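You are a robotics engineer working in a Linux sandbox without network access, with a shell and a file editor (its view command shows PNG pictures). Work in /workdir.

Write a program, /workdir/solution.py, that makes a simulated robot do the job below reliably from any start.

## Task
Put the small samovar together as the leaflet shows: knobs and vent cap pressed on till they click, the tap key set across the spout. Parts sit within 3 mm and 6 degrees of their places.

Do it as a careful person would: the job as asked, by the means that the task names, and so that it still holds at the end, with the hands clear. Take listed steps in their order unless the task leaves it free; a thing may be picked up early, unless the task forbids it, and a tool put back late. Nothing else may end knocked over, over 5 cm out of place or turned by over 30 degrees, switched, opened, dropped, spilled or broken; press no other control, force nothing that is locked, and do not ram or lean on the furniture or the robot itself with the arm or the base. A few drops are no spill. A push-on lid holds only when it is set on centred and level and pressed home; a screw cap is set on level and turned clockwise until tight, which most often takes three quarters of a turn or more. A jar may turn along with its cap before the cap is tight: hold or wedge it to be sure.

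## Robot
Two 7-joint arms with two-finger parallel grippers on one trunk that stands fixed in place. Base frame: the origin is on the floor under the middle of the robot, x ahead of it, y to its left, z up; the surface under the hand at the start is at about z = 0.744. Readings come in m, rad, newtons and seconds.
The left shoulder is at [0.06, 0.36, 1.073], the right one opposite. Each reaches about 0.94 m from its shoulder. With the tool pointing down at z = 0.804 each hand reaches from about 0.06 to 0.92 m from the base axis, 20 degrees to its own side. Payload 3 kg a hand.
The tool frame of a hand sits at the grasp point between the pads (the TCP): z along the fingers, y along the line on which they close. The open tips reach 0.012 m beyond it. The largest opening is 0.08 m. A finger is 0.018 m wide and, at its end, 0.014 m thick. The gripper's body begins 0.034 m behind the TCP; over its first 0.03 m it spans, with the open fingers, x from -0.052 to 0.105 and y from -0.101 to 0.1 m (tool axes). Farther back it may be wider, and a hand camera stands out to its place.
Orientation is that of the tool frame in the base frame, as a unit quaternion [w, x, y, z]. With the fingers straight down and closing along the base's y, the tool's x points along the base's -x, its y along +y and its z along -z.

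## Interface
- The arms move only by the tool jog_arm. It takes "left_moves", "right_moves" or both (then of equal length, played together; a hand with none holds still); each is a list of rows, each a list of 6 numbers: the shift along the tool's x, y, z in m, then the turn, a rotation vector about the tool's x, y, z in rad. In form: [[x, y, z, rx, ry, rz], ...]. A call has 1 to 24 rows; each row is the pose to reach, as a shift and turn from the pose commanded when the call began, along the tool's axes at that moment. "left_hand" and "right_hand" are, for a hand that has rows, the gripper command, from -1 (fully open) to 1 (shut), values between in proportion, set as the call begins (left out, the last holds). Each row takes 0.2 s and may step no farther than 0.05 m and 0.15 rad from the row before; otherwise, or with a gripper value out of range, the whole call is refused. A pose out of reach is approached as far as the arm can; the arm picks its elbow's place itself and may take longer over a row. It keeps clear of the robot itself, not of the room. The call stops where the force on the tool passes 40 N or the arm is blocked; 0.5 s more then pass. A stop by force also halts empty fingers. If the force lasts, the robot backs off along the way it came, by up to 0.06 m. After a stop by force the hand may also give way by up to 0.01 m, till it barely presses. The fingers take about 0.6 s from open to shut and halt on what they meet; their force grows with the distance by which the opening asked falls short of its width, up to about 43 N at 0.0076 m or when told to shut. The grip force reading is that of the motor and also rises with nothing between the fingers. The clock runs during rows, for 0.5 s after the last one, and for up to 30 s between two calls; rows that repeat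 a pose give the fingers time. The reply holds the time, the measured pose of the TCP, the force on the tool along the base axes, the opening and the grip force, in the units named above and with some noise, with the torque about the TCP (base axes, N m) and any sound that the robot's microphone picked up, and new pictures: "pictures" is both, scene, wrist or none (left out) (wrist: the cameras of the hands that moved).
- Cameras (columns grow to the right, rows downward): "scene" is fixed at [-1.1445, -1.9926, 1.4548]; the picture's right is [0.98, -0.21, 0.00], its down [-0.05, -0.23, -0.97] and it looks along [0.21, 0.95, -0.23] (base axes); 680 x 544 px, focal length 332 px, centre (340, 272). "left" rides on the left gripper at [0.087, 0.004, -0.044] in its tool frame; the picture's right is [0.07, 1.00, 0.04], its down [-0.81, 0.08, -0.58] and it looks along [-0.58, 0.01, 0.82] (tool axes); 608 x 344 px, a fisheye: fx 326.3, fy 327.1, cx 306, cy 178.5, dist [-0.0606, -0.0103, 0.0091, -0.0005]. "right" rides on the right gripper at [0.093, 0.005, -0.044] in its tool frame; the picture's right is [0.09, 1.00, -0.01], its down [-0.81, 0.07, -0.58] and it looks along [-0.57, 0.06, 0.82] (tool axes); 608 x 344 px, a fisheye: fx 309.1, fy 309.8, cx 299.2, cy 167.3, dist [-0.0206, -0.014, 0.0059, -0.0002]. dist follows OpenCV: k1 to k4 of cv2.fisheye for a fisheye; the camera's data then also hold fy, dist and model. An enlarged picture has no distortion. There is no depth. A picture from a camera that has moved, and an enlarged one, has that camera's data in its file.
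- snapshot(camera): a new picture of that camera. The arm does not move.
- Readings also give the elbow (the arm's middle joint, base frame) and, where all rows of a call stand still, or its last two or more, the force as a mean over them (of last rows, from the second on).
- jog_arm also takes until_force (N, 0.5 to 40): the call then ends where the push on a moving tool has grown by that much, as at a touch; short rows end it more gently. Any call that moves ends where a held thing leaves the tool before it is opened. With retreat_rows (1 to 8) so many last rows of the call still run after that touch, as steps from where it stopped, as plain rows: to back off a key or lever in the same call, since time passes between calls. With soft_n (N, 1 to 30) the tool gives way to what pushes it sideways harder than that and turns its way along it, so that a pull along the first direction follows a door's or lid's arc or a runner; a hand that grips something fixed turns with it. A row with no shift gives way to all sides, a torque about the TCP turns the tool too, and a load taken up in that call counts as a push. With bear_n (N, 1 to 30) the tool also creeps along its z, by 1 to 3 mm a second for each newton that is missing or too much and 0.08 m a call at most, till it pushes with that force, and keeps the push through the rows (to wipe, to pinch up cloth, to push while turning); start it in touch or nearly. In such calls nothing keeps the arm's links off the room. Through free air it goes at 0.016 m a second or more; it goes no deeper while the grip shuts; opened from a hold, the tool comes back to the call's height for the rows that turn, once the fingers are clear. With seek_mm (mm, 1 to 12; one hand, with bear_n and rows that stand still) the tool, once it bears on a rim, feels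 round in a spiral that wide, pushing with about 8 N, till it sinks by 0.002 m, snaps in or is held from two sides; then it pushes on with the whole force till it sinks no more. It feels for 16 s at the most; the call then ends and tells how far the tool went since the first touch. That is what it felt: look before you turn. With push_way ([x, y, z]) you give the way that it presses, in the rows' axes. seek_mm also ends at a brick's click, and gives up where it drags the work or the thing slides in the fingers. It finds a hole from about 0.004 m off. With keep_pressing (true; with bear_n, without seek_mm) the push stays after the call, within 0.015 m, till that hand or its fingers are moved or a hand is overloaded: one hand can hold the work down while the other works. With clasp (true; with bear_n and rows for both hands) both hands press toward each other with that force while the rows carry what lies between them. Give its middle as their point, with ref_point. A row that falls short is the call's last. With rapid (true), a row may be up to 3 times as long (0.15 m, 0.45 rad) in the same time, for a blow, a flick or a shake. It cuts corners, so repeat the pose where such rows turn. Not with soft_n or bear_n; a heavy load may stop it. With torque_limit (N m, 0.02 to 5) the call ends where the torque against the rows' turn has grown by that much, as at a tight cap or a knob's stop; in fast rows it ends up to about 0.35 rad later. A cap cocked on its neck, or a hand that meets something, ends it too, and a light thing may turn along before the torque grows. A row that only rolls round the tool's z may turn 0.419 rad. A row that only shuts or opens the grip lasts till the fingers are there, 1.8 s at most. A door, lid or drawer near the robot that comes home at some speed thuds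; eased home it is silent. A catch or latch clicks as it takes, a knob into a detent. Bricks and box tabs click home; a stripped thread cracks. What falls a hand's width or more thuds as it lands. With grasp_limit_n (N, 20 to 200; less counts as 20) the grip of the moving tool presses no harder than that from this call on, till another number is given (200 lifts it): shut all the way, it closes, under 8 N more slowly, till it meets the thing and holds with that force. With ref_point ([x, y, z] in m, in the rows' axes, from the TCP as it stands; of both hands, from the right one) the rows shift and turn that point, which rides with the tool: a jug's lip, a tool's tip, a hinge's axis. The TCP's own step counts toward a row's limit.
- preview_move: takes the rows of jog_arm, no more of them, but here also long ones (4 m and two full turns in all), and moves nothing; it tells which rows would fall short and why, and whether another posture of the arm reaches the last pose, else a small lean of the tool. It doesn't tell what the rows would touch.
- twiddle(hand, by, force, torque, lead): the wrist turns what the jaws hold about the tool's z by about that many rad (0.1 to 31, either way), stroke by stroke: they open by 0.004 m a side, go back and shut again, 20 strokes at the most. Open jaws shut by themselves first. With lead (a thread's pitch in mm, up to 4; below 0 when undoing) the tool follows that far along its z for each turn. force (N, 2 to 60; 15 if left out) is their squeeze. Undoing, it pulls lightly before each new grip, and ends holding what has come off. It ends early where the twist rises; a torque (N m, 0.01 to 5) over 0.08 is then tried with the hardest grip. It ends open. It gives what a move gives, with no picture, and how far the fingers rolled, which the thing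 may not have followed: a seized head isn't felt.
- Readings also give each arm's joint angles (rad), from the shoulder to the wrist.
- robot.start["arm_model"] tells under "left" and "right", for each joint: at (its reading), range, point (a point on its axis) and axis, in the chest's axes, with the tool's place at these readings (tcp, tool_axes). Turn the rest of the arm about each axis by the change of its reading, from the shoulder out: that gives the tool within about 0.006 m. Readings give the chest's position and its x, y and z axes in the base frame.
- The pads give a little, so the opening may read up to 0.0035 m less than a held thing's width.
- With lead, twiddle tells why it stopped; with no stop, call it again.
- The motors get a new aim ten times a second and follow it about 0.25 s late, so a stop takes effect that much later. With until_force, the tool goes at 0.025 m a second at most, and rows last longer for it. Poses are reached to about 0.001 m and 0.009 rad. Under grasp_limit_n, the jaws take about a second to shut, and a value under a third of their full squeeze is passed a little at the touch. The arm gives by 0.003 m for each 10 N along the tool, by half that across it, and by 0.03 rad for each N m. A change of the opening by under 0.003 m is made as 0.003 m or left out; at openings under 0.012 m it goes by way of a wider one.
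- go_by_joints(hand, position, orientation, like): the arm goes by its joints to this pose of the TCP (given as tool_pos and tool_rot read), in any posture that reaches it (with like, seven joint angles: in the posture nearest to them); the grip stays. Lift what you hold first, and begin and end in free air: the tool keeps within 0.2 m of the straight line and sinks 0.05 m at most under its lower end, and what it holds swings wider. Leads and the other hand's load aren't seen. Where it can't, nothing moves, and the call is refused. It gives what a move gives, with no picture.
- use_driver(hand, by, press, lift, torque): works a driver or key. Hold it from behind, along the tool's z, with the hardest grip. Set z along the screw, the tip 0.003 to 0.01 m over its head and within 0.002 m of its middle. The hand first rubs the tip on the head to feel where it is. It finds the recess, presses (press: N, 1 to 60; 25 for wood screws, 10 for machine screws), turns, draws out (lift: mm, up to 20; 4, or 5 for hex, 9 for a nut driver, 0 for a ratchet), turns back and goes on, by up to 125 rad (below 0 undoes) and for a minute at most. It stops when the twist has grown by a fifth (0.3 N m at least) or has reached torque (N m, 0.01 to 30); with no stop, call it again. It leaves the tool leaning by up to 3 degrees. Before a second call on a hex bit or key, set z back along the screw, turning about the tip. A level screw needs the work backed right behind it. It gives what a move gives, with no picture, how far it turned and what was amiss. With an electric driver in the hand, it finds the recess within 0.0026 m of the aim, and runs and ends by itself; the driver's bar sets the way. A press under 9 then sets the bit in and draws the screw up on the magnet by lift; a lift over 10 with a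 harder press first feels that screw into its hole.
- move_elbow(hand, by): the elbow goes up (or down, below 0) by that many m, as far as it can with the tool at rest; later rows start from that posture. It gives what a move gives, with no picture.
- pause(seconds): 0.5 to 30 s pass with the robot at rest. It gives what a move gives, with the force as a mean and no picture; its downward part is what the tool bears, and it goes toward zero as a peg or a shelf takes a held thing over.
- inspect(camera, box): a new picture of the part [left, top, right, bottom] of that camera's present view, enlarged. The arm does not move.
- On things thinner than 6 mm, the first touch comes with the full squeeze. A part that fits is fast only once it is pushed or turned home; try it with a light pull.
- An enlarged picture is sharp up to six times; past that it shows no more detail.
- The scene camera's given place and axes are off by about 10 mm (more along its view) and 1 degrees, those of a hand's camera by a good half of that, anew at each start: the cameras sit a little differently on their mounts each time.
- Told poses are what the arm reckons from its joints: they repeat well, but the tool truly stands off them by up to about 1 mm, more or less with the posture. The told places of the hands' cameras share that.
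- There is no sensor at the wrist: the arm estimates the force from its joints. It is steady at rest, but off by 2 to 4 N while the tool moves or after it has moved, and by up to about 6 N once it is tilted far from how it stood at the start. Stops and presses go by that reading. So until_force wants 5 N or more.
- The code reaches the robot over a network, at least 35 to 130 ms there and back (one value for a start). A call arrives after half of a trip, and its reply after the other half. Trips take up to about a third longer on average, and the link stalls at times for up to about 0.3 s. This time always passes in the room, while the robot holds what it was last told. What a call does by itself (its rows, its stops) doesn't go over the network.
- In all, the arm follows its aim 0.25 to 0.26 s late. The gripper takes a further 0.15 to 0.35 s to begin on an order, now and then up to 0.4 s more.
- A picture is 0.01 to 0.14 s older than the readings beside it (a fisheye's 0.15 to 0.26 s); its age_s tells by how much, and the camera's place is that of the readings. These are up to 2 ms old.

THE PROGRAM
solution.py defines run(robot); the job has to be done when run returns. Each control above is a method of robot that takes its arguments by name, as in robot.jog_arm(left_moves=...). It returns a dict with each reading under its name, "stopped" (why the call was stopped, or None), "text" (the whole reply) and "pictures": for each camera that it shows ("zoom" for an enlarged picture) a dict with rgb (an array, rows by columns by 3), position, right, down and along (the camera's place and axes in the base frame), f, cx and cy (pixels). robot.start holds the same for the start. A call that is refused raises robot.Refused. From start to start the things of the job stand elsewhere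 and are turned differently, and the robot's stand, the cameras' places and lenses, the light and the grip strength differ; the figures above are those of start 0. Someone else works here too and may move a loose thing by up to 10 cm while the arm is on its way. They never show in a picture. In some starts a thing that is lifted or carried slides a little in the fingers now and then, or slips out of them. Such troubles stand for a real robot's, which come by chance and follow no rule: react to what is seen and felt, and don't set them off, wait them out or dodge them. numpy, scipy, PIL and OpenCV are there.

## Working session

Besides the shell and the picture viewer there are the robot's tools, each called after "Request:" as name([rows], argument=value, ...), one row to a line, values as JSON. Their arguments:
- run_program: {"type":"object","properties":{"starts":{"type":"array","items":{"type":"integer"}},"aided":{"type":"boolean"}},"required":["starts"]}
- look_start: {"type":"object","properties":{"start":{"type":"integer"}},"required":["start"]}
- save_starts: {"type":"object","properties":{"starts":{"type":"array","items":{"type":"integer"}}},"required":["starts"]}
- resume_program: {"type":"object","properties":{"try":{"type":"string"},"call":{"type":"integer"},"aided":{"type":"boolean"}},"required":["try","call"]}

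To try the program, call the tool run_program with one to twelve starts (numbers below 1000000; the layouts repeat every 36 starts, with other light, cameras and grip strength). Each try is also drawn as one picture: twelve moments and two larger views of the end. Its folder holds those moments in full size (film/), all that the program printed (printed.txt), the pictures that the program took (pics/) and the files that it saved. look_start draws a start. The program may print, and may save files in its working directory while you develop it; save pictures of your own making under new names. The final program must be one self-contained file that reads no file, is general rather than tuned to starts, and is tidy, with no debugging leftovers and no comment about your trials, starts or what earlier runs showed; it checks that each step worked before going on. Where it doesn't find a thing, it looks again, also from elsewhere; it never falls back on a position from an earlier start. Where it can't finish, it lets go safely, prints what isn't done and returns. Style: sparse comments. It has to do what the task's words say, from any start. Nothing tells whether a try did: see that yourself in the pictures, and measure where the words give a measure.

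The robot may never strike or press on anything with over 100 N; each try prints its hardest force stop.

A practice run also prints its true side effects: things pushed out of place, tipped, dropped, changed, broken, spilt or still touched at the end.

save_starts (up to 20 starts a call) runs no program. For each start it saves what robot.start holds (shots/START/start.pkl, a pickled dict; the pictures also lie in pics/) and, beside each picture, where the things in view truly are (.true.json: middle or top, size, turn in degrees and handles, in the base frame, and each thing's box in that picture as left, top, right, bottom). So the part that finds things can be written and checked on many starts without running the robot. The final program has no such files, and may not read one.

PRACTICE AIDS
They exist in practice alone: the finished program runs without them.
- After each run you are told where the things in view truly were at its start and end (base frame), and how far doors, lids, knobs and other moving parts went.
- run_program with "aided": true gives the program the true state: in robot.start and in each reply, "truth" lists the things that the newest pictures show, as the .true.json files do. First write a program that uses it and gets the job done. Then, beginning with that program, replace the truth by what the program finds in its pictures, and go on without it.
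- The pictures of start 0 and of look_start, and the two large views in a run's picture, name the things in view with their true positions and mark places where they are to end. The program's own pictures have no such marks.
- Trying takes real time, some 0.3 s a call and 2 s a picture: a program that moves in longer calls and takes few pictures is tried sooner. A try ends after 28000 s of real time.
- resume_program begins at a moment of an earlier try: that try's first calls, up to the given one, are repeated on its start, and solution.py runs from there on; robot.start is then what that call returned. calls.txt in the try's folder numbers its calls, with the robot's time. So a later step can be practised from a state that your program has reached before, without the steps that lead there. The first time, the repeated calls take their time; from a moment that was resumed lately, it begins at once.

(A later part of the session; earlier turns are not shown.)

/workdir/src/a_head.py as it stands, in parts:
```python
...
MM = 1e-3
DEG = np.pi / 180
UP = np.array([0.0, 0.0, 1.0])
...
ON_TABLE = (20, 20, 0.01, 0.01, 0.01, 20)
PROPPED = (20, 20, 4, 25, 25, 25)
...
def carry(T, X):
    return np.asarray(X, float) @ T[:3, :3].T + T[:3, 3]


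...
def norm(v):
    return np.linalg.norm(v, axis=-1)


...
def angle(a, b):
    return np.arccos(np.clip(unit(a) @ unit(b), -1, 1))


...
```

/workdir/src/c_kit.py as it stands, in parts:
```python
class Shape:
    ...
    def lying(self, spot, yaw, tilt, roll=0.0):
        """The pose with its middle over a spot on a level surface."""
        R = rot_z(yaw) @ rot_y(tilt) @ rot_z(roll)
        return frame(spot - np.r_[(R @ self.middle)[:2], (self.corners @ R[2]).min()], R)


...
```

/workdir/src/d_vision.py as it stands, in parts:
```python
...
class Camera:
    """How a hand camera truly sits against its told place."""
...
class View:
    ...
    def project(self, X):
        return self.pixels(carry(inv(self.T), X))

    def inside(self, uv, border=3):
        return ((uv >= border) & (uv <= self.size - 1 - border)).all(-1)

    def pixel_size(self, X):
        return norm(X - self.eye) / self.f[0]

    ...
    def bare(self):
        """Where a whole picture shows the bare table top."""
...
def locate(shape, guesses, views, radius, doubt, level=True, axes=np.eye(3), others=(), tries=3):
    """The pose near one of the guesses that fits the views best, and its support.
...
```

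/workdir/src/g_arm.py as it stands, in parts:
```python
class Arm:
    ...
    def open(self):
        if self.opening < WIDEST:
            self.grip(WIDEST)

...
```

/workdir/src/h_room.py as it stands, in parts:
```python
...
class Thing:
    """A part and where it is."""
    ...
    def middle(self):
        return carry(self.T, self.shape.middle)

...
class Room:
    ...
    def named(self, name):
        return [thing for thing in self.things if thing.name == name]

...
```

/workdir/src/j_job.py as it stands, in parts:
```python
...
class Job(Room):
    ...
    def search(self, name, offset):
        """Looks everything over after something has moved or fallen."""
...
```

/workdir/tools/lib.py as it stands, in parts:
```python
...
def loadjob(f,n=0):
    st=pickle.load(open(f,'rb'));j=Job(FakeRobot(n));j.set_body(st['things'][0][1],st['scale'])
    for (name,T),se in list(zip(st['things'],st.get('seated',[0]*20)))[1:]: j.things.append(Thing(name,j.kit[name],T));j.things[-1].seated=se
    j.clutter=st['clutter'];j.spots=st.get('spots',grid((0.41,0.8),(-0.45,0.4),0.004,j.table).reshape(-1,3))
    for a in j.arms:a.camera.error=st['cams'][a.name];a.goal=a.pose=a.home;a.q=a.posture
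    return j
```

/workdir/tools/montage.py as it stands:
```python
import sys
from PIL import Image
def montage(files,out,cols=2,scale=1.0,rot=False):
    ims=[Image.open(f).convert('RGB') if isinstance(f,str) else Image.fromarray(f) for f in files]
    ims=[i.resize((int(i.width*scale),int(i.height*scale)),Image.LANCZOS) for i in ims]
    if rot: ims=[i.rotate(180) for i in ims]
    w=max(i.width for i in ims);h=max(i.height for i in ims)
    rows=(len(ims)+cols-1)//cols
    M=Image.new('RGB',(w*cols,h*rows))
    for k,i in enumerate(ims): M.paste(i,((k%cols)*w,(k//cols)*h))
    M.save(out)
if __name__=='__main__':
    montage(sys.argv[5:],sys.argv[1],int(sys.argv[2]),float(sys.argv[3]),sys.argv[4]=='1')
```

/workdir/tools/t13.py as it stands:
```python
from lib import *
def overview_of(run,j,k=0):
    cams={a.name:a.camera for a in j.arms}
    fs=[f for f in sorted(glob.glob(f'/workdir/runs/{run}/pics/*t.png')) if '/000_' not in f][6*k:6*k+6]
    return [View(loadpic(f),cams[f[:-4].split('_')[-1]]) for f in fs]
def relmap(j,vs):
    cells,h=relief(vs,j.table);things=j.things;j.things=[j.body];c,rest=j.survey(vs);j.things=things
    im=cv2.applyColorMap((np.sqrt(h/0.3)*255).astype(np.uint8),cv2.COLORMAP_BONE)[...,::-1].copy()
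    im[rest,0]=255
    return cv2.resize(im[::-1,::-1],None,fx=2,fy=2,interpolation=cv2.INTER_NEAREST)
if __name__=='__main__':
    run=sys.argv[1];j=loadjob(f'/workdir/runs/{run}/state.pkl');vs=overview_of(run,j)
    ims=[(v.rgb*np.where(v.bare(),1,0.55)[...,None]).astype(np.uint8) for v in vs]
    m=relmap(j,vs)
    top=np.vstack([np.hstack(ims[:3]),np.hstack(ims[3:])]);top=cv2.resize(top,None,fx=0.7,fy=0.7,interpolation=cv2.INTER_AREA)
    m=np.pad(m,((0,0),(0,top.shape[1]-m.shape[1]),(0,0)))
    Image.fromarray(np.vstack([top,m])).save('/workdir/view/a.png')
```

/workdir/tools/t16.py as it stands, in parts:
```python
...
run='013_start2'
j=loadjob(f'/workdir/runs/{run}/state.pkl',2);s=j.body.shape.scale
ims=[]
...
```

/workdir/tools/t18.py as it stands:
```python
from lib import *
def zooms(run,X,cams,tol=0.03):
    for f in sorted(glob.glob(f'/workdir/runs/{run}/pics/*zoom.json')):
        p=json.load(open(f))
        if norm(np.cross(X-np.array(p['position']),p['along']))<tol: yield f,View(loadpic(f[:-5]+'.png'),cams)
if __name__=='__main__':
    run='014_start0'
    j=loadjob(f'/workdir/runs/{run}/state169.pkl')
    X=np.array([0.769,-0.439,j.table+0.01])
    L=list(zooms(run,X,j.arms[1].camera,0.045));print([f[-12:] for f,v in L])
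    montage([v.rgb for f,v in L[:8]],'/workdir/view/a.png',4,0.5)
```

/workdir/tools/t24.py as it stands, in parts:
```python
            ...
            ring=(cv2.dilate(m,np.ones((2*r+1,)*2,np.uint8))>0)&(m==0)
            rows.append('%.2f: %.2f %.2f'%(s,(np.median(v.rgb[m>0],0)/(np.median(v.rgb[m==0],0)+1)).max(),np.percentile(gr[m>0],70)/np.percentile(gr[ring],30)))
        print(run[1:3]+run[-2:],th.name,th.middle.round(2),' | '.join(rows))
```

```bash
cd /workdir && grep -v "go_ " runs/015_start3/log.txt | cut -c1-230 | awk '/fit cap/{p=1} p' | head -60; grep "look_at_seat lid\|result lid\|pressed" runs/015_start3/log.txt
```

```text
[254 459s] fit cap 
[254 459s]   plan damper [ 0.8834 -0.1014  0.7579] -> None None None 26.0s
[254 459s]   plan damper [ 0.8834 -0.1014  0.7579] -> None None None 40.3s
[254 459s]   plan damper [ 0.8834 -0.1014  0.7579] -> None None None 36.8s
[254 459s]   plan damper [ 0.8834 -0.1014  0.7579] -> [0.488  0.108  0.7447] True right cost 10.0 lean 20/20 6.7s
[258 496s]     jog r grasp=45 [0.6847, -0.1016, 0.9759] F [-1.8, -4.0, -0.5] w 0.0354 43.9 
[262 504s]     jog r  [0.5644, -0.098, 0.9852] F [-1.1, -1.4, 0.3] w 0.048 0.5 stopped in row 1 (right hand): the force on the tool passed its limit at 40 N (the readings are from after the stop)
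[268 511s]   fit178 follow_body body sup 0.09 d=[ -8.2 -16.5   0. ] r=[-0.   0.  14.6]
[268 511s] shift_body 
[268 511s]   plan damper [ 0.8834 -0.1014  0.7579] -> [0.488  0.108  0.7447] True right cost 11.2 lean 30/30 7.8s
[270 524s]     jog r  [0.8343, -0.1392, 0.881] F [-0.9, -2.1, 1.0] w 0.024 0.0 stopped in row 16 (right hand): the force on the tool passed its limit at 118 N (the readings are from after the stop)
[270 524s] fit FAILED the right arm was stopped on its way
[293 563s]   fit179 follow_body body sup 0.61 d=[129.3 -10.6  -0. ] r=[-0.  -0.   0.7]
[296 575s]   fit180 follow_body body sup 0.79 d=[0.4 1.2 0. ] r=[-0. -0. 12.]
[296 575s] take_stock body 1.00 lid 1.00 crown 0.83 damper 0.90 basket 1.00 cap 1.00 key 1.00 knob 1.00 knob 1.00
[296 575s]   plan damper [ 0.8834 -0.1014  0.7579] -> None None None 1.1s
[296 575s]   plan damper [ 0.8834 -0.1014  0.7579] -> None None None 33.7s
[296 575s]   plan damper [ 0.8834 -0.1014  0.7579] -> [0.484  0.136  0.7447] True right cost 13.2 lean 30/30 7.0s
[300 613s]     jog r grasp=45 [0.6988, -0.1096, 0.9741] F [-0.1, 1.5, 2.0] w 0.0357 44.1 
[309 626s]   fit181 follow_body body sup 0.06 d=[ 4.8 16.3  0. ] r=[ 0.   0.  13.5]
[309 626s] shift_body 
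[309 626s]   plan damper [ 0.8834 -0.1014  0.7579] -> None None None 32.7s
[309 626s]   plan damper [ 0.8834 -0.1014  0.7579] -> None None None 32.2s
[309 626s]   plan damper [ 0.8834 -0.1014  0.7579] -> [0.484  0.14   0.7447] True right cost 8.3 lean 20/20 5.8s
[313 664s]     jog r grasp=45 [0.5831, -0.072, 0.975] F [-0.5, -1.1, 1.7] w 0.0 33.5 
[322 676s]   fit182 follow_body body sup 0.10 d=[17.4 19.1 -0. ] r=[0.  0.  0.8]
[322 676s] shift_body 
[322 676s]   plan damper [ 0.8834 -0.1014  0.7579] -> [0.484  0.14   0.7447] True right cost 8.3 lean 20/20 5.7s
[325 693s]     jog r  [0.7947, -0.1383, 0.9641] F [-2.1, -3.6, 1.3] w 0.0234 0.0 stopped in row 13 (right hand): the force on the tool passed its limit at 78 N (the readings are from after the stop)
[325 693s] fit FAILED the right arm was stopped on its way
[348 737s]   fit183 follow_body body sup 0.59 d=[143.9 -14.5  -0. ] r=[-0. -0.  3.]
[351 750s]   fit184 follow_body body sup 0.78 d=[1.4 0.4 0. ] r=[-0.  -0.  11.6]
[351 750s] take_stock body 1.00 lid 1.00 crown 0.83 damper 0.90 basket 1.00 cap 1.00 key 1.00 knob 1.00 knob 1.00
[351 750s]   plan damper [ 0.8834 -0.1014  0.7579] -> None None None 1.0s
[351 750s]   plan damper [ 0.8834 -0.1014  0.7579] -> None None None 25.7s
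[351 750s]   plan damper [ 0.8834 -0.1014  0.7579] -> None None None 25.2s
[351 750s]   plan damper [ 0.8834 -0.1014  0.7579] -> [0.48   0.12   0.7447] True right cost 16.7 lean 20/20 5.9s
[355 788s]     jog r grasp=45 [0.6873, -0.0862, 0.9751] F [-0.8, -2.0, 1.1] w 0.0357 43.7 
[364 802s]   fit185 follow_body body sup 0.06 d=[10.4 20.1  0. ] r=[-0.   0.   8.2]
[364 802s] shift_body 
[364 802s]   plan damper [ 0.8834 -0.1014  0.7579] -> None None None 23.8s
[364 802s]   plan damper [ 0.8834 -0.1014  0.7579] -> [ 0.544  -0.236   0.7447] True right cost 11.8 lean 20/20 5.0s
[368 838s]     jog r grasp=45 [0.5679, -0.0835, 0.9749] F [-0.8, -1.1, 1.2] w 0.0 29.7 
[377 850s]   fit186 follow_body body sup 0.08 d=[  7.3 -22.6   0. ] r=[ 0.   0.  12.8]
[377 850s] shift_body 
[377 850s]   plan damper [ 0.8834 -0.1014  0.7579] -> [ 0.54   -0.236   0.7447] True right cost 11.8 lean 20/20 5.1s
[381 865s]     jog r  [0.7971, -0.1399, 0.9494] F [-2.3, -0.5, 2.4] w 0.0237 0.0 stopped in row 6 (right hand): the force on the tool passed its limit at 138 N (the readings are from after the stop)
[381 865s] fit FAILED the right arm was stopped on its way
[405 909s]   fit187 follow_body body sup 0.35 d=[139.2 -33.2  -0. ] r=[-0.  -0.   6.5]
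[408 919s]   fit188 follow_body body sup 0.66 d=[  6.9 -11.5   0. ] r=[-0.  -0.   8.9]
[408 919s] take_stock body 1.00 lid 1.00 crown 0.83 damper 0.90 basket 1.00 cap 1.00 key 1.00 knob 1.00 knob 1.00
[408 919s]   plan damper [ 0.8834 -0.1014  0.7579] -> None None None 0.9s
[408 919s]   plan damper [ 0.8834 -0.1014  0.7579] -> None None None 1.0s
[408 919s]   plan damper [ 0.8834 -0.1014  0.7579] -> None None None 1.0s
[408 919s]   plan damper [ 0.8834 -0.1014  0.7579] -> None None None 0.9s
[408 919s]   plan damper [ 0.8834 -0.1014  0.7579] -> None None None 1.0s
[408 919s]   plan damper [ 0.8834 -0.1014  0.7579] -> None None None 1.0s
[408 919s]   plan damper [ 0.8834 -0.1014  0.7579] -> None None None 0.9s
[408 919s]   plan damper [ 0.8834 -0.1014  0.7579] -> None None None 0.9s
[408 919s]   plan damper [ 0.8834 -0.1014  0.7579] -> None None None 1.0s
[145 267s]   fit155 look_at_result lid sup 0.82 d=[-0.4  0.2  0. ] r=[-0.  -0.  -0.3]
[176 326s]   fit162 look_at_seat lid sup 0.85 d=[-0.7  0.5 -0.4] r=[0.  0.  0.1]
[183 335s]   pressed True d=[-0.2  0.  -0. ] r=[ 0.1 -0.6 -0.2] [-4.4 -3.1 21.2]
[219 406s]   fit173 look_at_seat lid sup 0.87 d=[ 1.2 -1.1 -0.1] r=[ 0.  -0.  -0.1]
[226 415s]   pressed True d=[ 0.3 -0.2  0.4] r=[ 0.5 -0.   0.2] [-2.2 -5.  27.3]
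[243 444s]   fit176 look_at_seat lid sup 0.64 d=[1.  0.8 0.2] r=[-0.  0. -0.]
[252 455s]   pressed True d=[-0.1 -0.1 -0.4] r=[ 0.2 -0.7  0.1] [-14.   -7.   26.8]
[497 1128s]   fit199 look_at_seat lid sup 0.87 d=[-0.5 -0.   0.1] r=[ 0. -0.  0.]
```

```bash
cd /workdir && grep -v "go_ \|None None" runs/015_start3/log.txt | cut -c1-200 | awk '/fit188/{p=1} p' | head -24; sed -n '256,264p' runs/015_start3/calls.txt | cut -c1-260; ls runs/015_start3/film; cd runs/015_start3;  python ../../tools/montage.py /workdir/view/a.png 4 0.5 1 fit178.jpg fit180.jpg fit184.jpg fit188.jpg
```

```text
[408 919s]   fit188 follow_body body sup 0.66 d=[  6.9 -11.5   0. ] r=[-0.  -0.   8.9]
[408 919s] take_stock body 1.00 lid 1.00 crown 0.83 damper 0.90 basket 1.00 cap 1.00 key 1.00 knob 1.00 knob 1.00
[408 919s] shift_body FAILED no way was found to bring it to its seat
[408 919s] fit FAILED no way was found to bring it to its seat
[432 979s]   fit189 follow_body body sup 0.79 d=[-0.   0.3  0. ] r=[-0. -0. 12.]
[432 979s] take_stock body 1.00 lid 1.00 crown 0.83 damper 0.90 basket 1.00 cap 1.00 key 1.00 knob 1.00 knob 1.00
[432 979s]   plan damper [ 0.8834 -0.1014  0.7579] -> [ 0.568  -0.208   0.7447] True right cost 13.8 lean 20/20 5.6s
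[436 1017s]     jog r grasp=45 [0.7128, -0.0885, 0.975] F [-1.4, -4.1, 1.3] w 0.036 43.7 
[445 1032s]   fit190 follow_body body sup 0.79 d=[6.1 2.5 0. ] r=[-0.  -0.   9.6]
[445 1032s] shift_body 
[445 1032s]   plan damper [ 0.8834 -0.1014  0.7579] -> [ 0.56   -0.208   0.7447] True right cost 16.1 lean 30/30 4.8s
[451 1049s]   fit191 pick damper sup 0.92 d=[-0.5 -0.9  0. ] r=[ 0. -0. -0.]
[454 1054s]     jog r grasp=45 [0.8828, -0.1035, 0.7782] F [-1.8, -2.2, 3.6] w 0.0123 44.4 
[461 1072s]     jog r until=7 [0.5607, -0.2086, 0.7793] F [2.2, 0.0, 3.5] w 0.0123 44.2 stopped in row 8 (right hand): TOUCH
[465 1076s]   fit192 fitted damper sup 0.92 d=[-1.4 -2.5  0. ] r=[ 0.  0. -0.]
[465 1076s]   fit193 fitted damper sup 0.29 d=[ 1.8 -9.3  0. ] r=[ 0.  -0.  63.2]
[465 1076s] identify damper 0.92 [ 0.5586 -0.2105  0.7579] tilt 0
[465 1076s]   plan damper [ 0.5586 -0.2105  0.7579] -> [ 0.5991 -0.0051  0.9803] False right cost 0.2 lean 0/0 1.0s
[469 1082s]   fit194 pick damper sup 0.89 d=[-0.   0.2  0. ] r=[-0. -0. -0.]
[472 1086s]     jog r grasp=45 [0.5589, -0.2105, 0.771] F [-0.2, -1.6, 0.7] w 0.0123 44.5 
[476 1093s]   fit195 look_at_seat basket sup 0.86 d=[ 0.6  1.1 -0. ] r=[-0.  0.  0.]
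[477 1093s]   fit196 look_at_load damper sup 0.78 d=[-0.1  0.2  0.4] r=[ 0.3 -0.1 -0. ]
[479 1097s]     jog r until=7 [0.6006, -0.0041, 1.0061] F [1.4, -1.4, 2.1] w 0.0123 43.5 stopped in row 9 (right hand): TOUCH
[483 1101s]   fit197 look_at_result damper sup 0.93 d=[-0.3 -0.5  0.1] r=[-0.1 -0.2 -0. ]
256 491.9 s jog_arm
257 494.5 s jog_arm
258 496.4 s jog_arm
259 497.4 s jog_arm
260 501.1 s jog_arm
261 503.2 s jog_arm
262 504.3 s jog_arm
263 505.3 s jog_arm
264 506.7 s jog_arm
00_0s.png
01_34s.png
02_76s.png
03_106s.png
04_165s.png
05_236s.png
06_330s.png
07_458s.png
08_698s.png
09_832s.png
10_1011s.png
11_1154s.png
```

View /workdir/view/a.png

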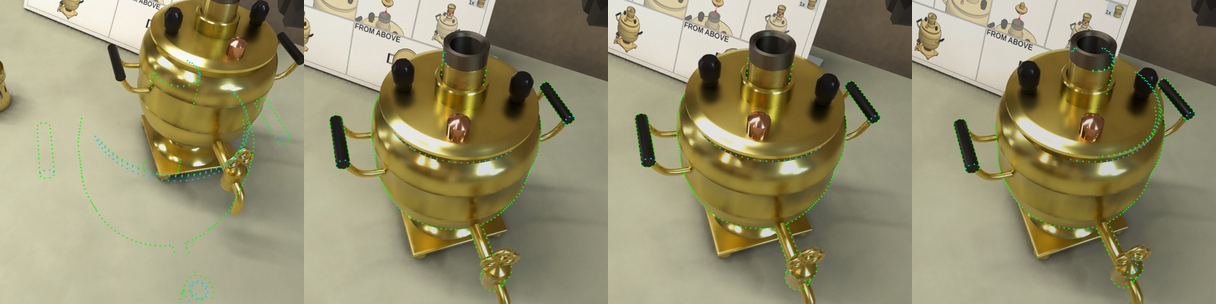

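```bash
cd /workdir && cat > solution.py <<'E'
def run(robot):
    for k in range(6):
        r=robot.jog_arm(right_moves=[[0,0,-0.0015,0,0,0],[0,0,-0.003,0,0,0],[0,0,-0.003,0,0,0],[0,0,-0.003,0,0,0]],pictures='scene')
        print(r['right_tool_pos'],r['right_force'],r['right_grip_width'],[(t['name'][:9],t['centre'][2]) for t in r['truth'] if t['name'] in('samovar body','charcoal basket')])
E
```

```text
(no output)
```

Request:
resume_program(try="015_start3", call=258, aided=true)

```text
start 3: the program ran to its end; ended at 506 s after 6 calls; force stops 0; side effects: sv body is still touched; sv basket is still touched; picture: runs/016_start3/film.png
truly, at the start (base frame, m): trefoil tap key middle [0.653, -0.3, 0.773], turned 12.0 degrees; charcoal basket middle [0.462, -0.051, 0.777], turned -36.0 degrees; samovar lid ring middle [0.694, 0.275, 0.759], turned 162.0 degrees; chimney damper middle [0.883, -0.102, 0.757], turned 6.0 degrees; pierced crown middle [0.609, 0.199, 0.777], turned 89.0 degrees; black lid knob middle [0.703, -0.322, 0.753], turned 104.0 degrees; black lid knob middle [0.596, 0.319, 0.753], turned 40.0 degrees; copper vent cap middle [0.495, 0.3, 0.752], turned 137.0 degrees; samovar body middle [0.656, -0.127, 0.859], turned -49.0 degrees
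truly, at the end (base frame, m): trefoil tap key middle [0.587, -0.177, 0.869], turned -53.0 degrees; charcoal basket middle [0.683, -0.102, 0.971], turned -25.0 degrees; samovar lid ring middle [0.685, -0.101, 0.958], turned -52.0 degrees; chimney damper middle [0.883, -0.102, 0.757], turned 6.0 degrees; pierced crown middle [0.609, 0.199, 0.777], turned 89.0 degrees; black lid knob middle [0.654, -0.062, 0.968], turned 116.0 degrees; black lid knob middle [0.715, -0.14, 0.968], turned -55.0 degrees; copper vent cap middle [0.645, -0.131, 0.964], turned 116.0 degrees; samovar body middle [0.655, -0.124, 0.875], turned -52.0 degrees; small samovar leaflet middle [0.946, 0.142, 0.877], turned -90.0 degrees
[0.6848, -0.1017, 0.9755] [-0.4, -3.8, -7.0] 0.0354 [('charcoal ', 0.954), ('samovar b', 0.859)]
[0.6848, -0.1017, 0.9755] [1.2, -2.9, -12.7] 0.0354 [('charcoal ', 0.954), ('samovar b', 0.859)]
[0.6845, -0.1006, 0.9764] [-0.9, -1.9, -23.8] 0.0351 [('charcoal ', 0.954), ('samovar b', 0.859)]
[0.6847, -0.1011, 0.9801] [-0.5, 0.0, -25.4] 0.0351 [('charcoal ', 0.957), ('samovar b', 0.862)]
[0.6841, -0.1011, 0.9914] [0.2, -1.2, -23.6] 0.0351 [('charcoal ', 0.969), ('samovar b', 0.873)]
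[0.6839, -0.1015, 0.9937] [0.2, -1.1, -24.9] 0.0351 [('charcoal ', 0.971), ('samovar b', 0.875)]
```

```bash
cd /workdir && f() { grep -v "go_ \|None None\| fitted \|take_stock\|search_seats\|follow_body" runs/$1/log.txt | sed 's/F \[[^]]*\]//; s/stopped in row//' | cut -c1-150; }; echo S4; f 015_start4 | sed -n '9,50p'; echo S6; f 015_start6 | sed -n '9,24p'
```

```text
S4
[86 165s] shift_body FAILED no way was found to bring it to its seat
[86 165s] fit FAILED no way was found to bring it to its seat
[111 228s]   plan key [ 0.8748 -0.1767  0.7647] -> [ 0.452  -0.036   0.7374] True right cost 1.0 lean 30/30 2.4s
[116 242s]   fit113 pick key sup 0.87 d=[-0.1 -0.4 -0. ] r=[ 0.  -0.  -0.1]
[119 247s]     jog r grasp=45 [0.8732, -0.1773, 0.7737]  w 0.0162 25.5 
[124 257s]     jog r until=7 [0.4507, -0.0361, 0.7737]  w 0.0162 25.9 
[128 261s] identify key 0.85 [ 0.4543 -0.035   0.7647] tilt 0
[128 261s]   plan key [ 0.4543 -0.035   0.7647] -> [0.5761 0.0577 0.8131] False right cost 0.6 lean 20/20 0.3s
[132 269s]   fit120 pick key sup 0.83 d=[-0.9 -0.   0. ] r=[-0.   0.   0.2]
[135 274s]     jog r grasp=45 [0.4532, -0.0363, 0.7734]  w 0.0318 25.8 
[136 275s]     jog r  [0.453, -0.0367, 0.7955]  w 0.0211 1.6  2 (right hand): the held thing left the tool
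[136 275s] fit FAILED it is not in the fingers
[173 356s] identify key 0.64 [0.4631 0.0131 0.7455] tilt 102
[196 577s]   plan key [0.4631 0.0131 0.7455] -> [ 0.4787 -0.036   0.7514] False left cost 0.5 lean 13/13 1.0s
[201 608s]   fit212 pick key sup 0.67 d=[ 0.9 -0.3 -0. ] r=[ 0.  -0.   1.1]
[201 608s] identify key 0.84 [0.4635 0.0134 0.7458] tilt 99
[201 608s] fit FAILED it has shifted
[201 608s]   plan key [0.4635 0.0134 0.7458] -> [ 0.479  -0.036   0.7503] False left cost 0.6 lean 16/16 1.0s
[205 638s]   fit220 pick key sup 0.85 d=[-0.2 -0.1  0. ] r=[-0. -0. -0.]
[209 644s]     jog l grasp=45 [0.4652, 0.0164, 0.7593]  w 0.0173 26.5 
[211 647s] fit FAILED it is not in the fingers
[248 732s] identify key 0.68 [0.4632 0.0133 0.7455] tilt 102
[264 887s]   plan key [0.4632 0.0133 0.7455] -> [ 0.4787 -0.036   0.7514] False left cost 1.5 lean 33/33 0.7s
[270 947s]   fit313 pick key sup 0.74 d=[ 0.6 -0.3 -0. ] r=[ 0.  -0.   0.7]
[270 947s] identify key 0.74 [0.4635 0.013  0.7455] tilt 102
[275 955s]     jog l grasp=45 [0.4639, 0.0202, 0.7532]  w 0.0314 26.2 
[277 960s]     jog l  [0.4506, -0.0167, 0.808]  w 0.0 19.3  15 (left hand): the held thing left the tool
[278 961s] fit FAILED it is not in the fingers
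[316 1043s] identify key 0.74 [ 0.4782 -0.1045  0.7455] tilt 102
[316 1043s]   plan key [ 0.4782 -0.1045  0.7455] -> [0.5762 0.0576 0.8131] False right cost 5.7 lean 47/55 0.3s
[320 1054s]   fit335 pick key sup 0.77 d=[-0.4  0.4 -0. ] r=[0.  0.  1.4]
[320 1054s] identify key 0.77 [ 0.4775 -0.1046  0.7455] tilt 102
[323 1061s]     jog r grasp=45 [0.4696, -0.1004, 0.7527]  w 0.0314 25.6 
[327 1069s]   fit342 look_at_load key sup 0.83 d=[ 0.9  1.2 -1. ] r=[ 2.6 -2.1 -6. ]
[330 1071s]   fit343 look_at_load key sup 0.82 d=[-0.1  0.  -0. ] r=[ 0.2  0.1 -1.4]
[335 1077s]     jog r until=7 [0.5735, 0.0501, 0.8491]  w 0.0314 25.6  11 (right hand): TOUCH
[339 1081s]   fit344 look_at_result key sup 0.81 d=[0.3 0.9 0.3] r=[0.1 0.  0.6]
[339 1081s] fit key 
[339 1081s]   plan basket [0.4669 0.202  0.7683] -> [0.6488 0.1501 0.9049] False right cost 0.6 lean 10/10 0.8s
[343 1088s]   fit345 pick basket sup 0.86 d=[0.4 0.4 0. ] r=[ 0.  0. -0.]
[346 1092s]     jog r grasp=45 [0.4671, 0.202, 0.8021]  w 0.0325 26.2 
[350 1099s]   fit346 look_at_seat body sup 0.84 d=[ 0.2 -0.1 -0.1] r=[-0.  0. -0.]
S6
[82 153s]   plan key [ 0.853  -0.2045  0.758 ] -> [ 0.563  -0.1189  0.8058] False right cost 7.4 lean 20/20 0.5s
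[86 169s]     jog r grasp=45 [0.7176, -0.2163, 0.9454]  w 0.0334 24.0 
[95 182s] shift_body 
[95 182s]   plan key [ 0.853  -0.2045  0.758 ] -> [ 0.524 -0.256  0.731] True right cost 4.8 lean 10/10 3.8s
[99 193s]   fit129 pick key sup 0.84 d=[0.1 0.3 0. ] r=[-0.   0.  -0.2]
[102 198s]     jog r grasp=45 [0.8531, -0.2041, 0.7704]  w 0.0049 24.0 
[108 212s]     jog r until=7 [0.5244, -0.2558, 0.772]  w 0.0049 24.0  8 (right hand): TOUCH
[112 215s] fit FAILED it did not stay where it was set down
[146 297s] identify key 0.78 [ 0.5485 -0.2533  0.7442] tilt 72
[146 297s] shift_body FAILED no way was found to bring it to its seat
[146 297s] fit FAILED no way was found to bring it to its seat
[170 343s]   plan key [ 0.5485 -0.2533  0.7442] -> [0.428 0.016 0.731] False right cost 4.9 lean 7/65 2.1s
[174 380s]     jog r grasp=45 [0.68, -0.1351, 0.9455]  w 0.0334 24.4 
[183 395s] shift_body 
[183 395s]   plan key [ 0.5485 -0.2533  0.7442] -> [0.428 0.016 0.731] False right cost 4.9 lean 7/65 2.3s
[187 405s]   fit154 pick key sup 0.75 d=[ 1.   0.7 -0. ] r=[ 0.  -0.   0.2]
```

```bash
cd /workdir && f() { grep -v "go_ \|None None\| fitted \|take_stock\|search_seats\|follow_body" runs/$1/log.txt | sed 's/F \[[^]]*\]//; s/stopped in row//' | cut -c1-150; }; echo S6; f 015_start6 | sed -n '25,36p'; echo S5; f 015_start5 | awk '/fit lid/{p=1} p' | sed -n '1,42p'; f 015_start5 | grep -B8 -A6 "limit at"
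```

```text
S6
[187 405s] identify key 0.75 [ 0.5495 -0.2525  0.7442] tilt 72
[193 414s]     jog r grasp=45 [0.5626, -0.2516, 0.751]  w 0.0049 23.8 
[197 422s]   fit161 look_at_load key sup 0.76 d=[-0.5  2.8 -0.2] r=[3.9 0.  0.2]
[199 426s]     jog r until=7 [0.4282, 0.0188, 0.7732]  w 0.0049 24.0  8 (right hand): TOUCH
[203 429s] identify key 0.80 [0.4282 0.0136 0.758 ] tilt 0
[203 429s]   plan key [0.4282 0.0136 0.758 ] -> [ 0.6058 -0.1052  0.8058] False left cost 2.3 lean 30/30 0.3s
[209 447s]   fit168 pick key sup 0.78 d=[ 0.8 -0.3 -0. ] r=[ 0.  -0.  -0.3]
[209 447s] identify key 0.79 [0.429  0.0133 0.758 ] tilt 0
[213 455s]     jog l grasp=45 [0.4306, 0.0131, 0.767]  w 0.0315 23.9 
[218 468s]   fit175 look_at_seat body sup 0.71 d=[-1.2 -2.4 -0. ] r=[ 0.  -0.  -0.1]
[219 468s]   fit176 look_at_load key sup 0.81 d=[ 0.4 -0.3 -0.6] r=[ 2.2  0.1 -0. ]
[224 475s]     jog l until=7 [0.6035, -0.1059, 0.842]  w 0.0315 23.8  11 (left hand): TOUCH
S5
[145 256s] fit lid 
[145 256s]   plan knob [ 0.5679 -0.3108  0.7588] -> [0.7681 0.0116 0.9409] False right cost 5.6 lean 25/65 1.8s
[150 271s]   fit129 pick knob sup 0.86 d=[-0.1  0.5  0. ] r=[0. 0. 0.]
[153 276s]     jog r grasp=45 [0.5714, -0.3115, 0.7652]  w 0.0175 38.8 
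[158 289s]   fit130 look_at_seat lid sup 0.81 d=[-0.3 -0.4 -0.3] r=[-0.  -0.  -0.1]
[159 289s]   fit131 look_at_load knob sup 0.83 d=[-0.8 -0.3  0.6] r=[ 0.1 -0.  -0. ]
[164 295s]     jog r until=7 [0.7699, 0.0054, 0.963]  w 0.0175 39.2  6 (right hand): TOUCH
[164 295s]   press short 7.8
[167 302s]     jog r  [0.7704, 0.0049, 0.954]  w 0.0178 38.9  11 (right hand): the force on the tool passed its limit at 45 N (the readings are from a
[168 302s]   pressed False d=[ 0.8 -0.3 -1.2] r=[ 0.2 -0.4  0.5] [-0.3  1.3  3.5]
[172 306s]   fit132 look_at_result knob sup 0.93 d=[-0.3 -0.6  1.8] r=[ 0.  -0.2 -0. ]
[176 322s]     jog r until=7 [0.7681, 0.0121, 0.9793]  w 0.0 29.9  10 (right hand): TOUCH
[176 322s]   press short 2.6
[179 328s]     jog r  [0.7683, 0.0121, 0.9779]  w 0.0 30.3 heard: snap
[180 328s]   pressed True d=[ 0.8 -0.5  1.2] r=[ 0.5 -0.7 -0.5] [-3.7 -0.4 22.1]
[181 330s] fit knob 
[181 330s]   plan knob [ 0.6738 -0.0954  0.7588] -> [ 0.4981 -0.0663  0.7588] True left cost 6.5 lean 30/30 2.2s
[187 349s]   fit133 pick knob sup 0.89 d=[-0.1 -0.2  0. ] r=[ 0.  -0.  -0.2]
[190 353s]     jog l grasp=45 [0.6713, -0.0995, 0.7643]  w 0.0178 39.7 
[192 356s]     jog l  [0.6584, -0.0986, 0.8582]  w 0.0 27.8  4 (left hand): the held thing left the tool
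[193 357s] fit FAILED it is not in the fingers
[235 450s] identify knob 0.78 [ 0.6902 -0.0782  0.7609] tilt 180
[235 450s]   plan knob [ 0.6902 -0.0782  0.7609] -> [ 0.508  -0.072   0.7723] True right cost 5.4 lean 45/45 40.5s
[241 494s]   fit151 pick knob sup 0.87 d=[ 0.4 -0.6  0. ] r=[-0.  0. -0.]
[245 500s]     jog r grasp=45 [0.6919, -0.0803, 0.7646]  w 0.0171 39.0 
[251 513s]     jog r until=7 [0.5079, -0.0728, 0.7642]  w 0.0171 38.9 
[255 517s] identify knob 0.89 [ 0.508  -0.0708  0.7609] tilt 180
[255 517s]   plan knob [ 0.508  -0.0708  0.7609] -> [ 0.508  -0.072   0.7723] True left cost 1.3 lean 30/30 45.9s
[262 568s]   fit155 pick knob sup 0.89 d=[0.4 0.2 0. ] r=[ 0. -0. -0.]
[265 573s]     jog l grasp=45 [0.5078, -0.0719, 0.7656]  w 0.0171 38.6 
[270 580s]     jog l until=7 [0.5073, -0.0734, 0.7657]  w 0.0171 38.6 
[274 584s] identify knob 0.88 [ 0.5075 -0.0721  0.7609] tilt 180
[274 584s]   plan knob [ 0.5075 -0.0721  0.7609] -> [ 0.508  -0.072   0.7723] True left cost 1.3 lean 30/30 42.1s
[278 617s]   fit159 pick knob sup 0.87 d=[-0.2 -0.1  0. ] r=[ 0. -0. -0.]
[281 622s]     jog l grasp=45 [0.5069, -0.0733, 0.7652]  w 0.0171 39.5 
[286 628s]     jog l until=7 [0.5076, -0.0734, 0.7653]  w 0.0171 38.7 
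[290 632s] identify knob 0.89 [ 0.5079 -0.0722  0.7609] tilt 180
[290 632s]   plan knob [ 0.5079 -0.0722  0.7609] -> [ 0.508  -0.072   0.7723] True left cost 1.3 lean 30/30 44.4s
[294 666s]   fit163 pick knob sup 0.90 d=[ 0. -0. -0.] r=[ 0. -0.  0.]
[297 670s]     jog l grasp=45 [0.5073, -0.0734, 0.7657]  w 0.0171 39.0 
[302 677s]     jog l until=7 [0.5075, -0.0734, 0.7656]  w 0.0171 38.9  8 (left hand): TOUCH
[306 681s] identify knob 0.88 [ 0.5077 -0.072   0.7609] tilt 180
[145 256s] fit lid 
[145 256s]   plan knob [ 0.5679 -0.3108  0.7588] -> [0.7681 0.0116 0.9409] False right cost 5.6 lean 25/65 1.8s
[150 271s]   fit129 pick knob sup 0.86 d=[-0.1  0.5  0. ] r=[0. 0. 0.]
[153 276s]     jog r grasp=45 [0.5714, -0.3115, 0.7652]  w 0.0175 38.8 
[158 289s]   fit130 look_at_seat lid sup 0.81 d=[-0.3 -0.4 -0.3] r=[-0.  -0.  -0.1]
[159 289s]   fit131 look_at_load knob sup 0.83 d=[-0.8 -0.3  0.6] r=[ 0.1 -0.  -0. ]
[164 295s]     jog r until=7 [0.7699, 0.0054, 0.963]  w 0.0175 39.2  6 (right hand): TOUCH
[164 295s]   press short 7.8
[167 302s]     jog r  [0.7704, 0.0049, 0.954]  w 0.0178 38.9  11 (right hand): the force on the tool passed its limit at 45 N (the readings are from a
[168 302s]   pressed False d=[ 0.8 -0.3 -1.2] r=[ 0.2 -0.4  0.5] [-0.3  1.3  3.5]
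[172 306s]   fit132 look_at_result knob sup 0.93 d=[-0.3 -0.6  1.8] r=[ 0.  -0.2 -0. ]
[176 322s]     jog r until=7 [0.7681, 0.0121, 0.9793]  w 0.0 29.9  10 (right hand): TOUCH
[176 322s]   press short 2.6
[179 328s]     jog r  [0.7683, 0.0121, 0.9779]  w 0.0 30.3 heard: snap
[180 328s]   pressed True d=[ 0.8 -0.5  1.2] r=[ 0.5 -0.7 -0.5] [-3.7 -0.4 22.1]
```

```bash
cd /workdir && f() { grep -v "go_ \|None None\| fitted \|take_stock\|search_seats\|follow_body" runs/$1/log.txt | sed 's/F \[[^]]*\]//; s/stopped in row//' | cut -c1-135; }; f 015_start2 | awk '/plan cap/{p=1} p' | grep -v "look_at_load cap sup 0.[789].*r=.[ -]*0\.[0-2]* *[ -]0\.[0-2]" | sed -n '1,48p';  f 015_start2 | grep -B12 "fit cap"
```

```text
[267 551s]   plan cap [0.6772 0.3326 0.7548] -> [ 0.6889 -0.0824  0.9235] False left cost 1.9 lean 0/0 1.3s
[273 567s]   fit182 pick cap sup 0.84 d=[-0.3  0.3 -0. ] r=[ 0. -0.  0.]
[276 572s]     jog l grasp=45 [0.6771, 0.333, 0.763]  w 0.0152 39.0 
[278 575s]     jog l  [0.6798, 0.2325, 0.7836]  w 0.0 30.1  6 (left hand): the held thing left the tool
[279 576s] fit FAILED it is not in the fingers
[314 643s] identify cap 0.88 [0.6525 0.2815 0.7548] tilt 0
[314 643s]   plan cap [0.6525 0.2815 0.7548] -> [ 0.6888 -0.0827  0.9235] False left cost 1.9 lean 0/0 1.0s
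[318 650s]   fit196 pick cap sup 0.61 d=[-0.3 -0.4  0. ] r=[ 0.  0. -0.]
[318 650s] identify cap 0.83 [0.6502 0.2817 0.7548] tilt 180
[318 650s] fit FAILED it has shifted
[318 650s]   plan cap [0.6502 0.2817 0.7548] -> [0.52   0.     0.7619] True left cost 1.1 lean 30/30 44.7s
[322 684s]   fit200 pick cap sup 0.80 d=[-0.   0.1 -0. ] r=[ 0. -0.  0.]
[325 689s]     jog l grasp=45 [0.652, 0.281, 0.7633]  w 0.0149 38.5 
[331 704s]     jog l until=7 [0.5199, -0.0028, 0.7639]  w 0.0149 39.2 
[335 709s] identify cap 0.83 [ 0.5203 -0.0019  0.7548] tilt 0
[335 709s]   plan cap [ 0.5203 -0.0019  0.7548] -> [ 0.6888 -0.0827  0.9235] False right cost 1.7 lean 0/0 1.3s
[342 727s]   fit204 pick cap sup 0.63 d=[0.7 2.  0. ] r=[-0.  0. -0.]
[342 727s] identify cap 0.80 [ 0.5196 -0.0014  0.7548] tilt 180
[342 727s] fit FAILED it has shifted
[342 727s]   plan cap [ 0.5196 -0.0014  0.7548] -> [0.52   0.     0.7619] True left cost 1.2 lean 30/30 45.9s
[348 772s]   fit208 pick cap sup 0.85 d=[ 0.9 -0.5 -0. ] r=[-0. -0.  0.]
[351 777s]     jog l grasp=45 [0.5202, -0.0034, 0.7633]  w 0.0149 39.2 
[356 784s]     jog l until=7 [0.5195, -0.0016, 0.7631]  w 0.0149 38.8 
[360 788s] identify cap 0.83 [0.5206 0.     0.7548] tilt 180
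[360 788s]   plan cap [0.5206 0.     0.7548] -> [0.52   0.     0.7619] True left cost 1.2 lean 30/30 44.7s
[364 821s]   fit212 pick cap sup 0.84 d=[ 0.1  0.1 -0. ] r=[ 0. -0.  0.]
[370 828s]     jog l grasp=45 [0.5211, -0.001, 0.7636]  w 0.0149 38.8 
[375 835s]     jog l until=7 [0.5206, -0.0007, 0.7636]  w 0.0149 39.0 
[379 839s] identify cap 0.84 [0.5215 0.0003 0.7548] tilt 180
[379 839s]   plan cap [0.5215 0.0003 0.7548] -> [0.52   0.     0.7619] True right cost 1.2 lean 30/30 42.9s
[386 886s]   fit216 pick cap sup 0.76 d=[-0.7  1.3 -0. ] r=[0. 0. 0.]
[386 886s] identify cap 0.82 [0.5207 0.0019 0.7548] tilt 0
[389 891s]     jog r grasp=45 [0.521, 0.0034, 0.7637]  w 0.0149 38.8 
[394 898s]     jog r until=7 [0.5199, 0.0021, 0.7636]  w 0.0149 39.3 
[398 902s] identify cap 0.78 [0.5207 0.0005 0.7548] tilt 0
[398 902s]   plan cap [0.5207 0.0005 0.7548] -> [ 0.6888 -0.0827  0.9235] False right cost 1.7 lean 0/0 1.2s
[402 911s]   fit223 pick cap sup 0.60 d=[1.3 0.5 0. ] r=[-0.  0. -0.]
[402 911s] identify cap 0.83 [ 0.5206 -0.0004  0.7548] tilt 180
[402 911s] fit FAILED it has shifted
[402 911s]   plan cap [ 0.5206 -0.0004  0.7548] -> [0.52   0.     0.7619] True left cost 1.2 lean 30/30 42.1s
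[409 959s]   fit227 pick cap sup 0.83 d=[ 1.  -0.7 -0. ] r=[-0. -0.  0.]
[412 963s]     jog l grasp=45 [0.5222, -0.0028, 0.7633]  w 0.0149 39.6 
[417 970s]     jog l until=7 [0.5214, -0.002, 0.7632]  w 0.0149 39.5 
[421 974s] identify cap 0.84 [ 0.5221 -0.0004  0.7548] tilt 180
[421 974s]   plan cap [ 0.5221 -0.0004  0.7548] -> [0.52   0.     0.7619] True left cost 1.2 lean 30/30 39.1s
[425 1007s]   fit231 pick cap sup 0.84 d=[ 0.2 -0.1 -0. ] r=[ 0. -0.  0.]
[428 1012s]     jog l grasp=45 [0.5223, -0.002, 0.7639]  w 0.0149 39.1 
[429 1013s]     jog l  [0.523, -0.0025, 0.7855]  w 0.0 30.5  2 (left hand): the held thing left the tool
[692 1389s] fit FAILED it would not go in
[697 1400s]     jog l until=7 [0.5192, -0.0323, 0.7646]  w 0.0139 39.0  8 (left hand): TOUCH
[701 1404s] identify cap 0.83 [ 0.5301 -0.0194  0.7559] tilt 90
[725 1446s]   plan cap [ 0.5301 -0.0194  0.7559] -> [ 0.6903 -0.0812  0.9238] False left cost 8.0 lean 45/45 1.1s
[731 1463s]   fit309 pick cap sup 0.78 d=[-1.4  0.8 -0. ] r=[ 0. -0. -0.]
[731 1463s] identify cap 0.78 [ 0.5287 -0.0185  0.7559] tilt 90
[735 1469s]     jog l grasp=45 [0.5298, -0.0093, 0.7633]  w 0.0149 39.2 
[740 1481s]   fit313 look_at_load cap sup 0.74 d=[-0.4  0.8 -0.2] r=[ 0.5 -0.9 -0.1]
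[742 1485s]     jog l until=7 [0.6861, -0.0881, 0.9464]  w 0.0149 38.8  7 (left hand): TOUCH
[742 1485s]   press short 5.9
[746 1491s]     jog l  [0.6853, -0.0885, 0.9407]  w 0.0149 39.0 heard: snap
[747 1492s]   pressed True d=[-0.8 -0.8 -1. ] r=[ 0.1 -0.6  0.2] [-10.8   2.8  23.5]
[749 1496s] fit cap 
```

```bash
cd /workdir/tools && cat > t25.py <<'E'
from t18 import *
import re
D=[]
def collect(run,X,lab,lo,hi,n):
    j=loadjob(f'/workdir/runs/{run}/state.pkl');sh=j.kit['cap'];k=0
    if X is None:X=j.named('cap')[0].middle[:2]
    X=np.r_[X,j.table]
    for g,v in zooms(run,X+0.007*UP,Camera(),0.03):
        num=int(re.search(r'(\d+)_zoom',g).group(1))
        if norm(v.eye-X)>0.36 or not lo<num<hi or k>=n or v.pixel_size(X)>0.25*MM:continue
        R=[]
        for a in j.arms:
            v.camera=a.camera;F=[locate(sh,[sh.lying(X,0,t)],[v],6*MM,ON_TABLE) for t in(0,np.pi)]
            R.append((F[lab][1]-30*norm(carry(F[lab][0],sh.middle)[:2]-X[:2]),F,a.camera))
        _,F,v.camera=max(R,key=lambda r:r[0])
        if F[lab][1]>0.65:v._gaps=None;v._pull={};D.append((run,lab,v,F,sh.scale));k+=1
collect('015_start2',(0.6502,0.2817),1,0,999,2);collect('015_start2',(0.5206,0),1,340,520,10)
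for r in('015_start0','015_start2','015_start3','015_start4','015_start5','015_start6','014_start8','013_start1'):collect(r,None,0,0,2000,2)
pickle.dump(D,open('caps.pkl','wb'));ims=[]
for run,lab,v,F,sc in D:
    X=carry(F[lab][0],[0,0,0.0075]);u=v.project(X);r=int(0.016/v.pixel_size(X))
    im=cv2.resize(cv2.getRectSubPix(v.rgb,(2*r,2*r),tuple(u)),(170,170),interpolation=cv2.INTER_AREA)[::-1,::-1].copy()
    cv2.putText(im,'%.2f %.2f'%(F[0][1],F[1][1]),(2,12),0,0.45,(255,255,255));ims.append(im)
montage(ims,'/workdir/view/a.png',7)
E
python t25.py
```

```text
(no output)
```

View /workdir/view/a.png

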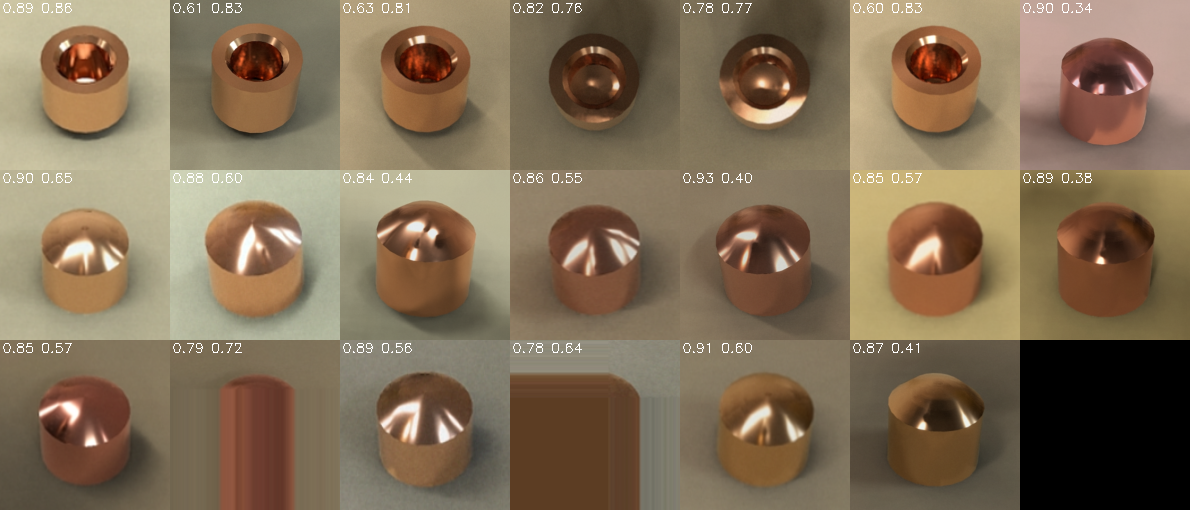

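```bash
cd /workdir/runs/015_start4 && grep -A9 "fit212" log.txt | cut -c1-120 | tail -4;  grep "^\[20[5-9]\|^\[21[01]" log.txt | cut -c1-200; sed -n 205,210p calls.txt; python ../../tools/montage.py /workdir/view/a.png 4 0.5 1 fit212.jpg fit220.jpg fit313.jpg fit342.jpg
```

```text
[201 608s]   fit218 fitted key sup 0.33 d=[33.5 23.5  0. ] r=[  -0.     0.  -103.4]
[201 608s]   fit219 fitted key sup 0.84 d=[  0.6 -25.8  11.9] r=[-65.4  60.   51.1]
[201 608s] identify key 0.84 [0.4635 0.0134 0.7458] tilt 99
[201 608s] fit FAILED it has shifted
[205 638s]   fit220 pick key sup 0.85 d=[-0.2 -0.1  0. ] r=[-0. -0. -0.]
[209 644s]     jog l grasp=45 [0.4652, 0.0164, 0.7593] F [-4.0, -0.7, 17.7] w 0.0173 26.5 
[211 647s] fit FAILED it is not in the fingers
205 638.1 s inspect
206 638.9 s jog_arm
207 641.1 s jog_arm
208 641.8 s jog_arm
209 643.7 s jog_arm
210 645.5 s jog_arm
```

View /workdir/view/a.png

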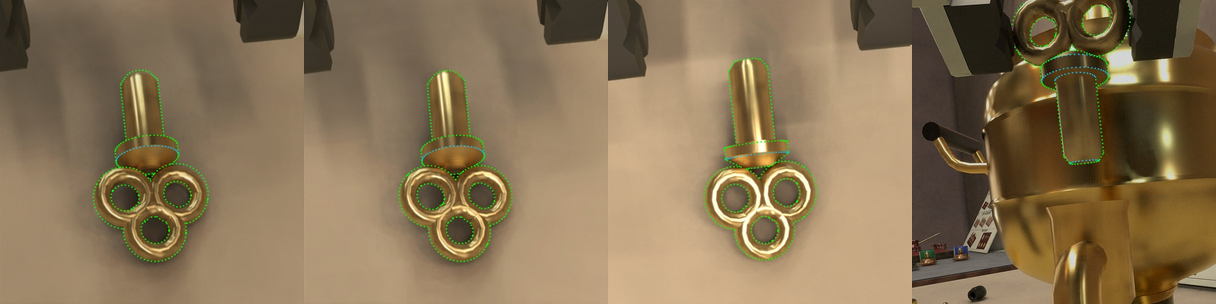

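```bash
cd /workdir/tools && cat > t23.py <<'E'
from t18 import *
from t13 import overview_of
run='015_start4'
for st,cam in(('state196.pkl',0),('state316.pkl',1)):
    j=loadjob(f'/workdir/runs/{run}/{st}');k=j.named('key')[0];sh=k.shape
    L=[v for f,v in zooms(run,k.middle,j.arms[cam].camera,0.01) if norm(v.eye-k.middle)<0.2]
    for v in L[:3]:
        T=k.T
        for _ in range(3):T,s=locate(sh,[T],[v],2*MM,PROPPED)
        print(round(s,2),angle(T[:3,2],UP)/DEG,Thing('key',sh,T).roll/DEG,carry(T,sh.corners)[:,2].min()-j.table)
j=loadjob(f'/workdir/runs/{run}/state.pkl');k=j.named('key')[0];ims=[]
for v in overview_of(run,j):
    u=v.project(k.middle).astype(int)
    if v.inside(u,5):
        s=2;im=cv2.resize((v.rgb*np.where(v.bare(),1,0.6)[...,None]).astype(np.uint8),None,fx=s,fy=s,interpolation=cv2.INTER_CUBIC)
        P=j.clutter[norm(j.clutter-k.middle)<0.16]
        for q in v.project(P):cv2.circle(im,tuple((q*s).astype(int)),1,(255,0,0),-1)
        ims.append(np.pad(im,((150,150),(150,150),(0,0)))[u[1]*s:u[1]*s+300,u[0]*s:u[0]*s+300])
montage(ims,'/workdir/view/a.png',len(ims),1,True)
E
python t23.py
```

```text
(no output)
```

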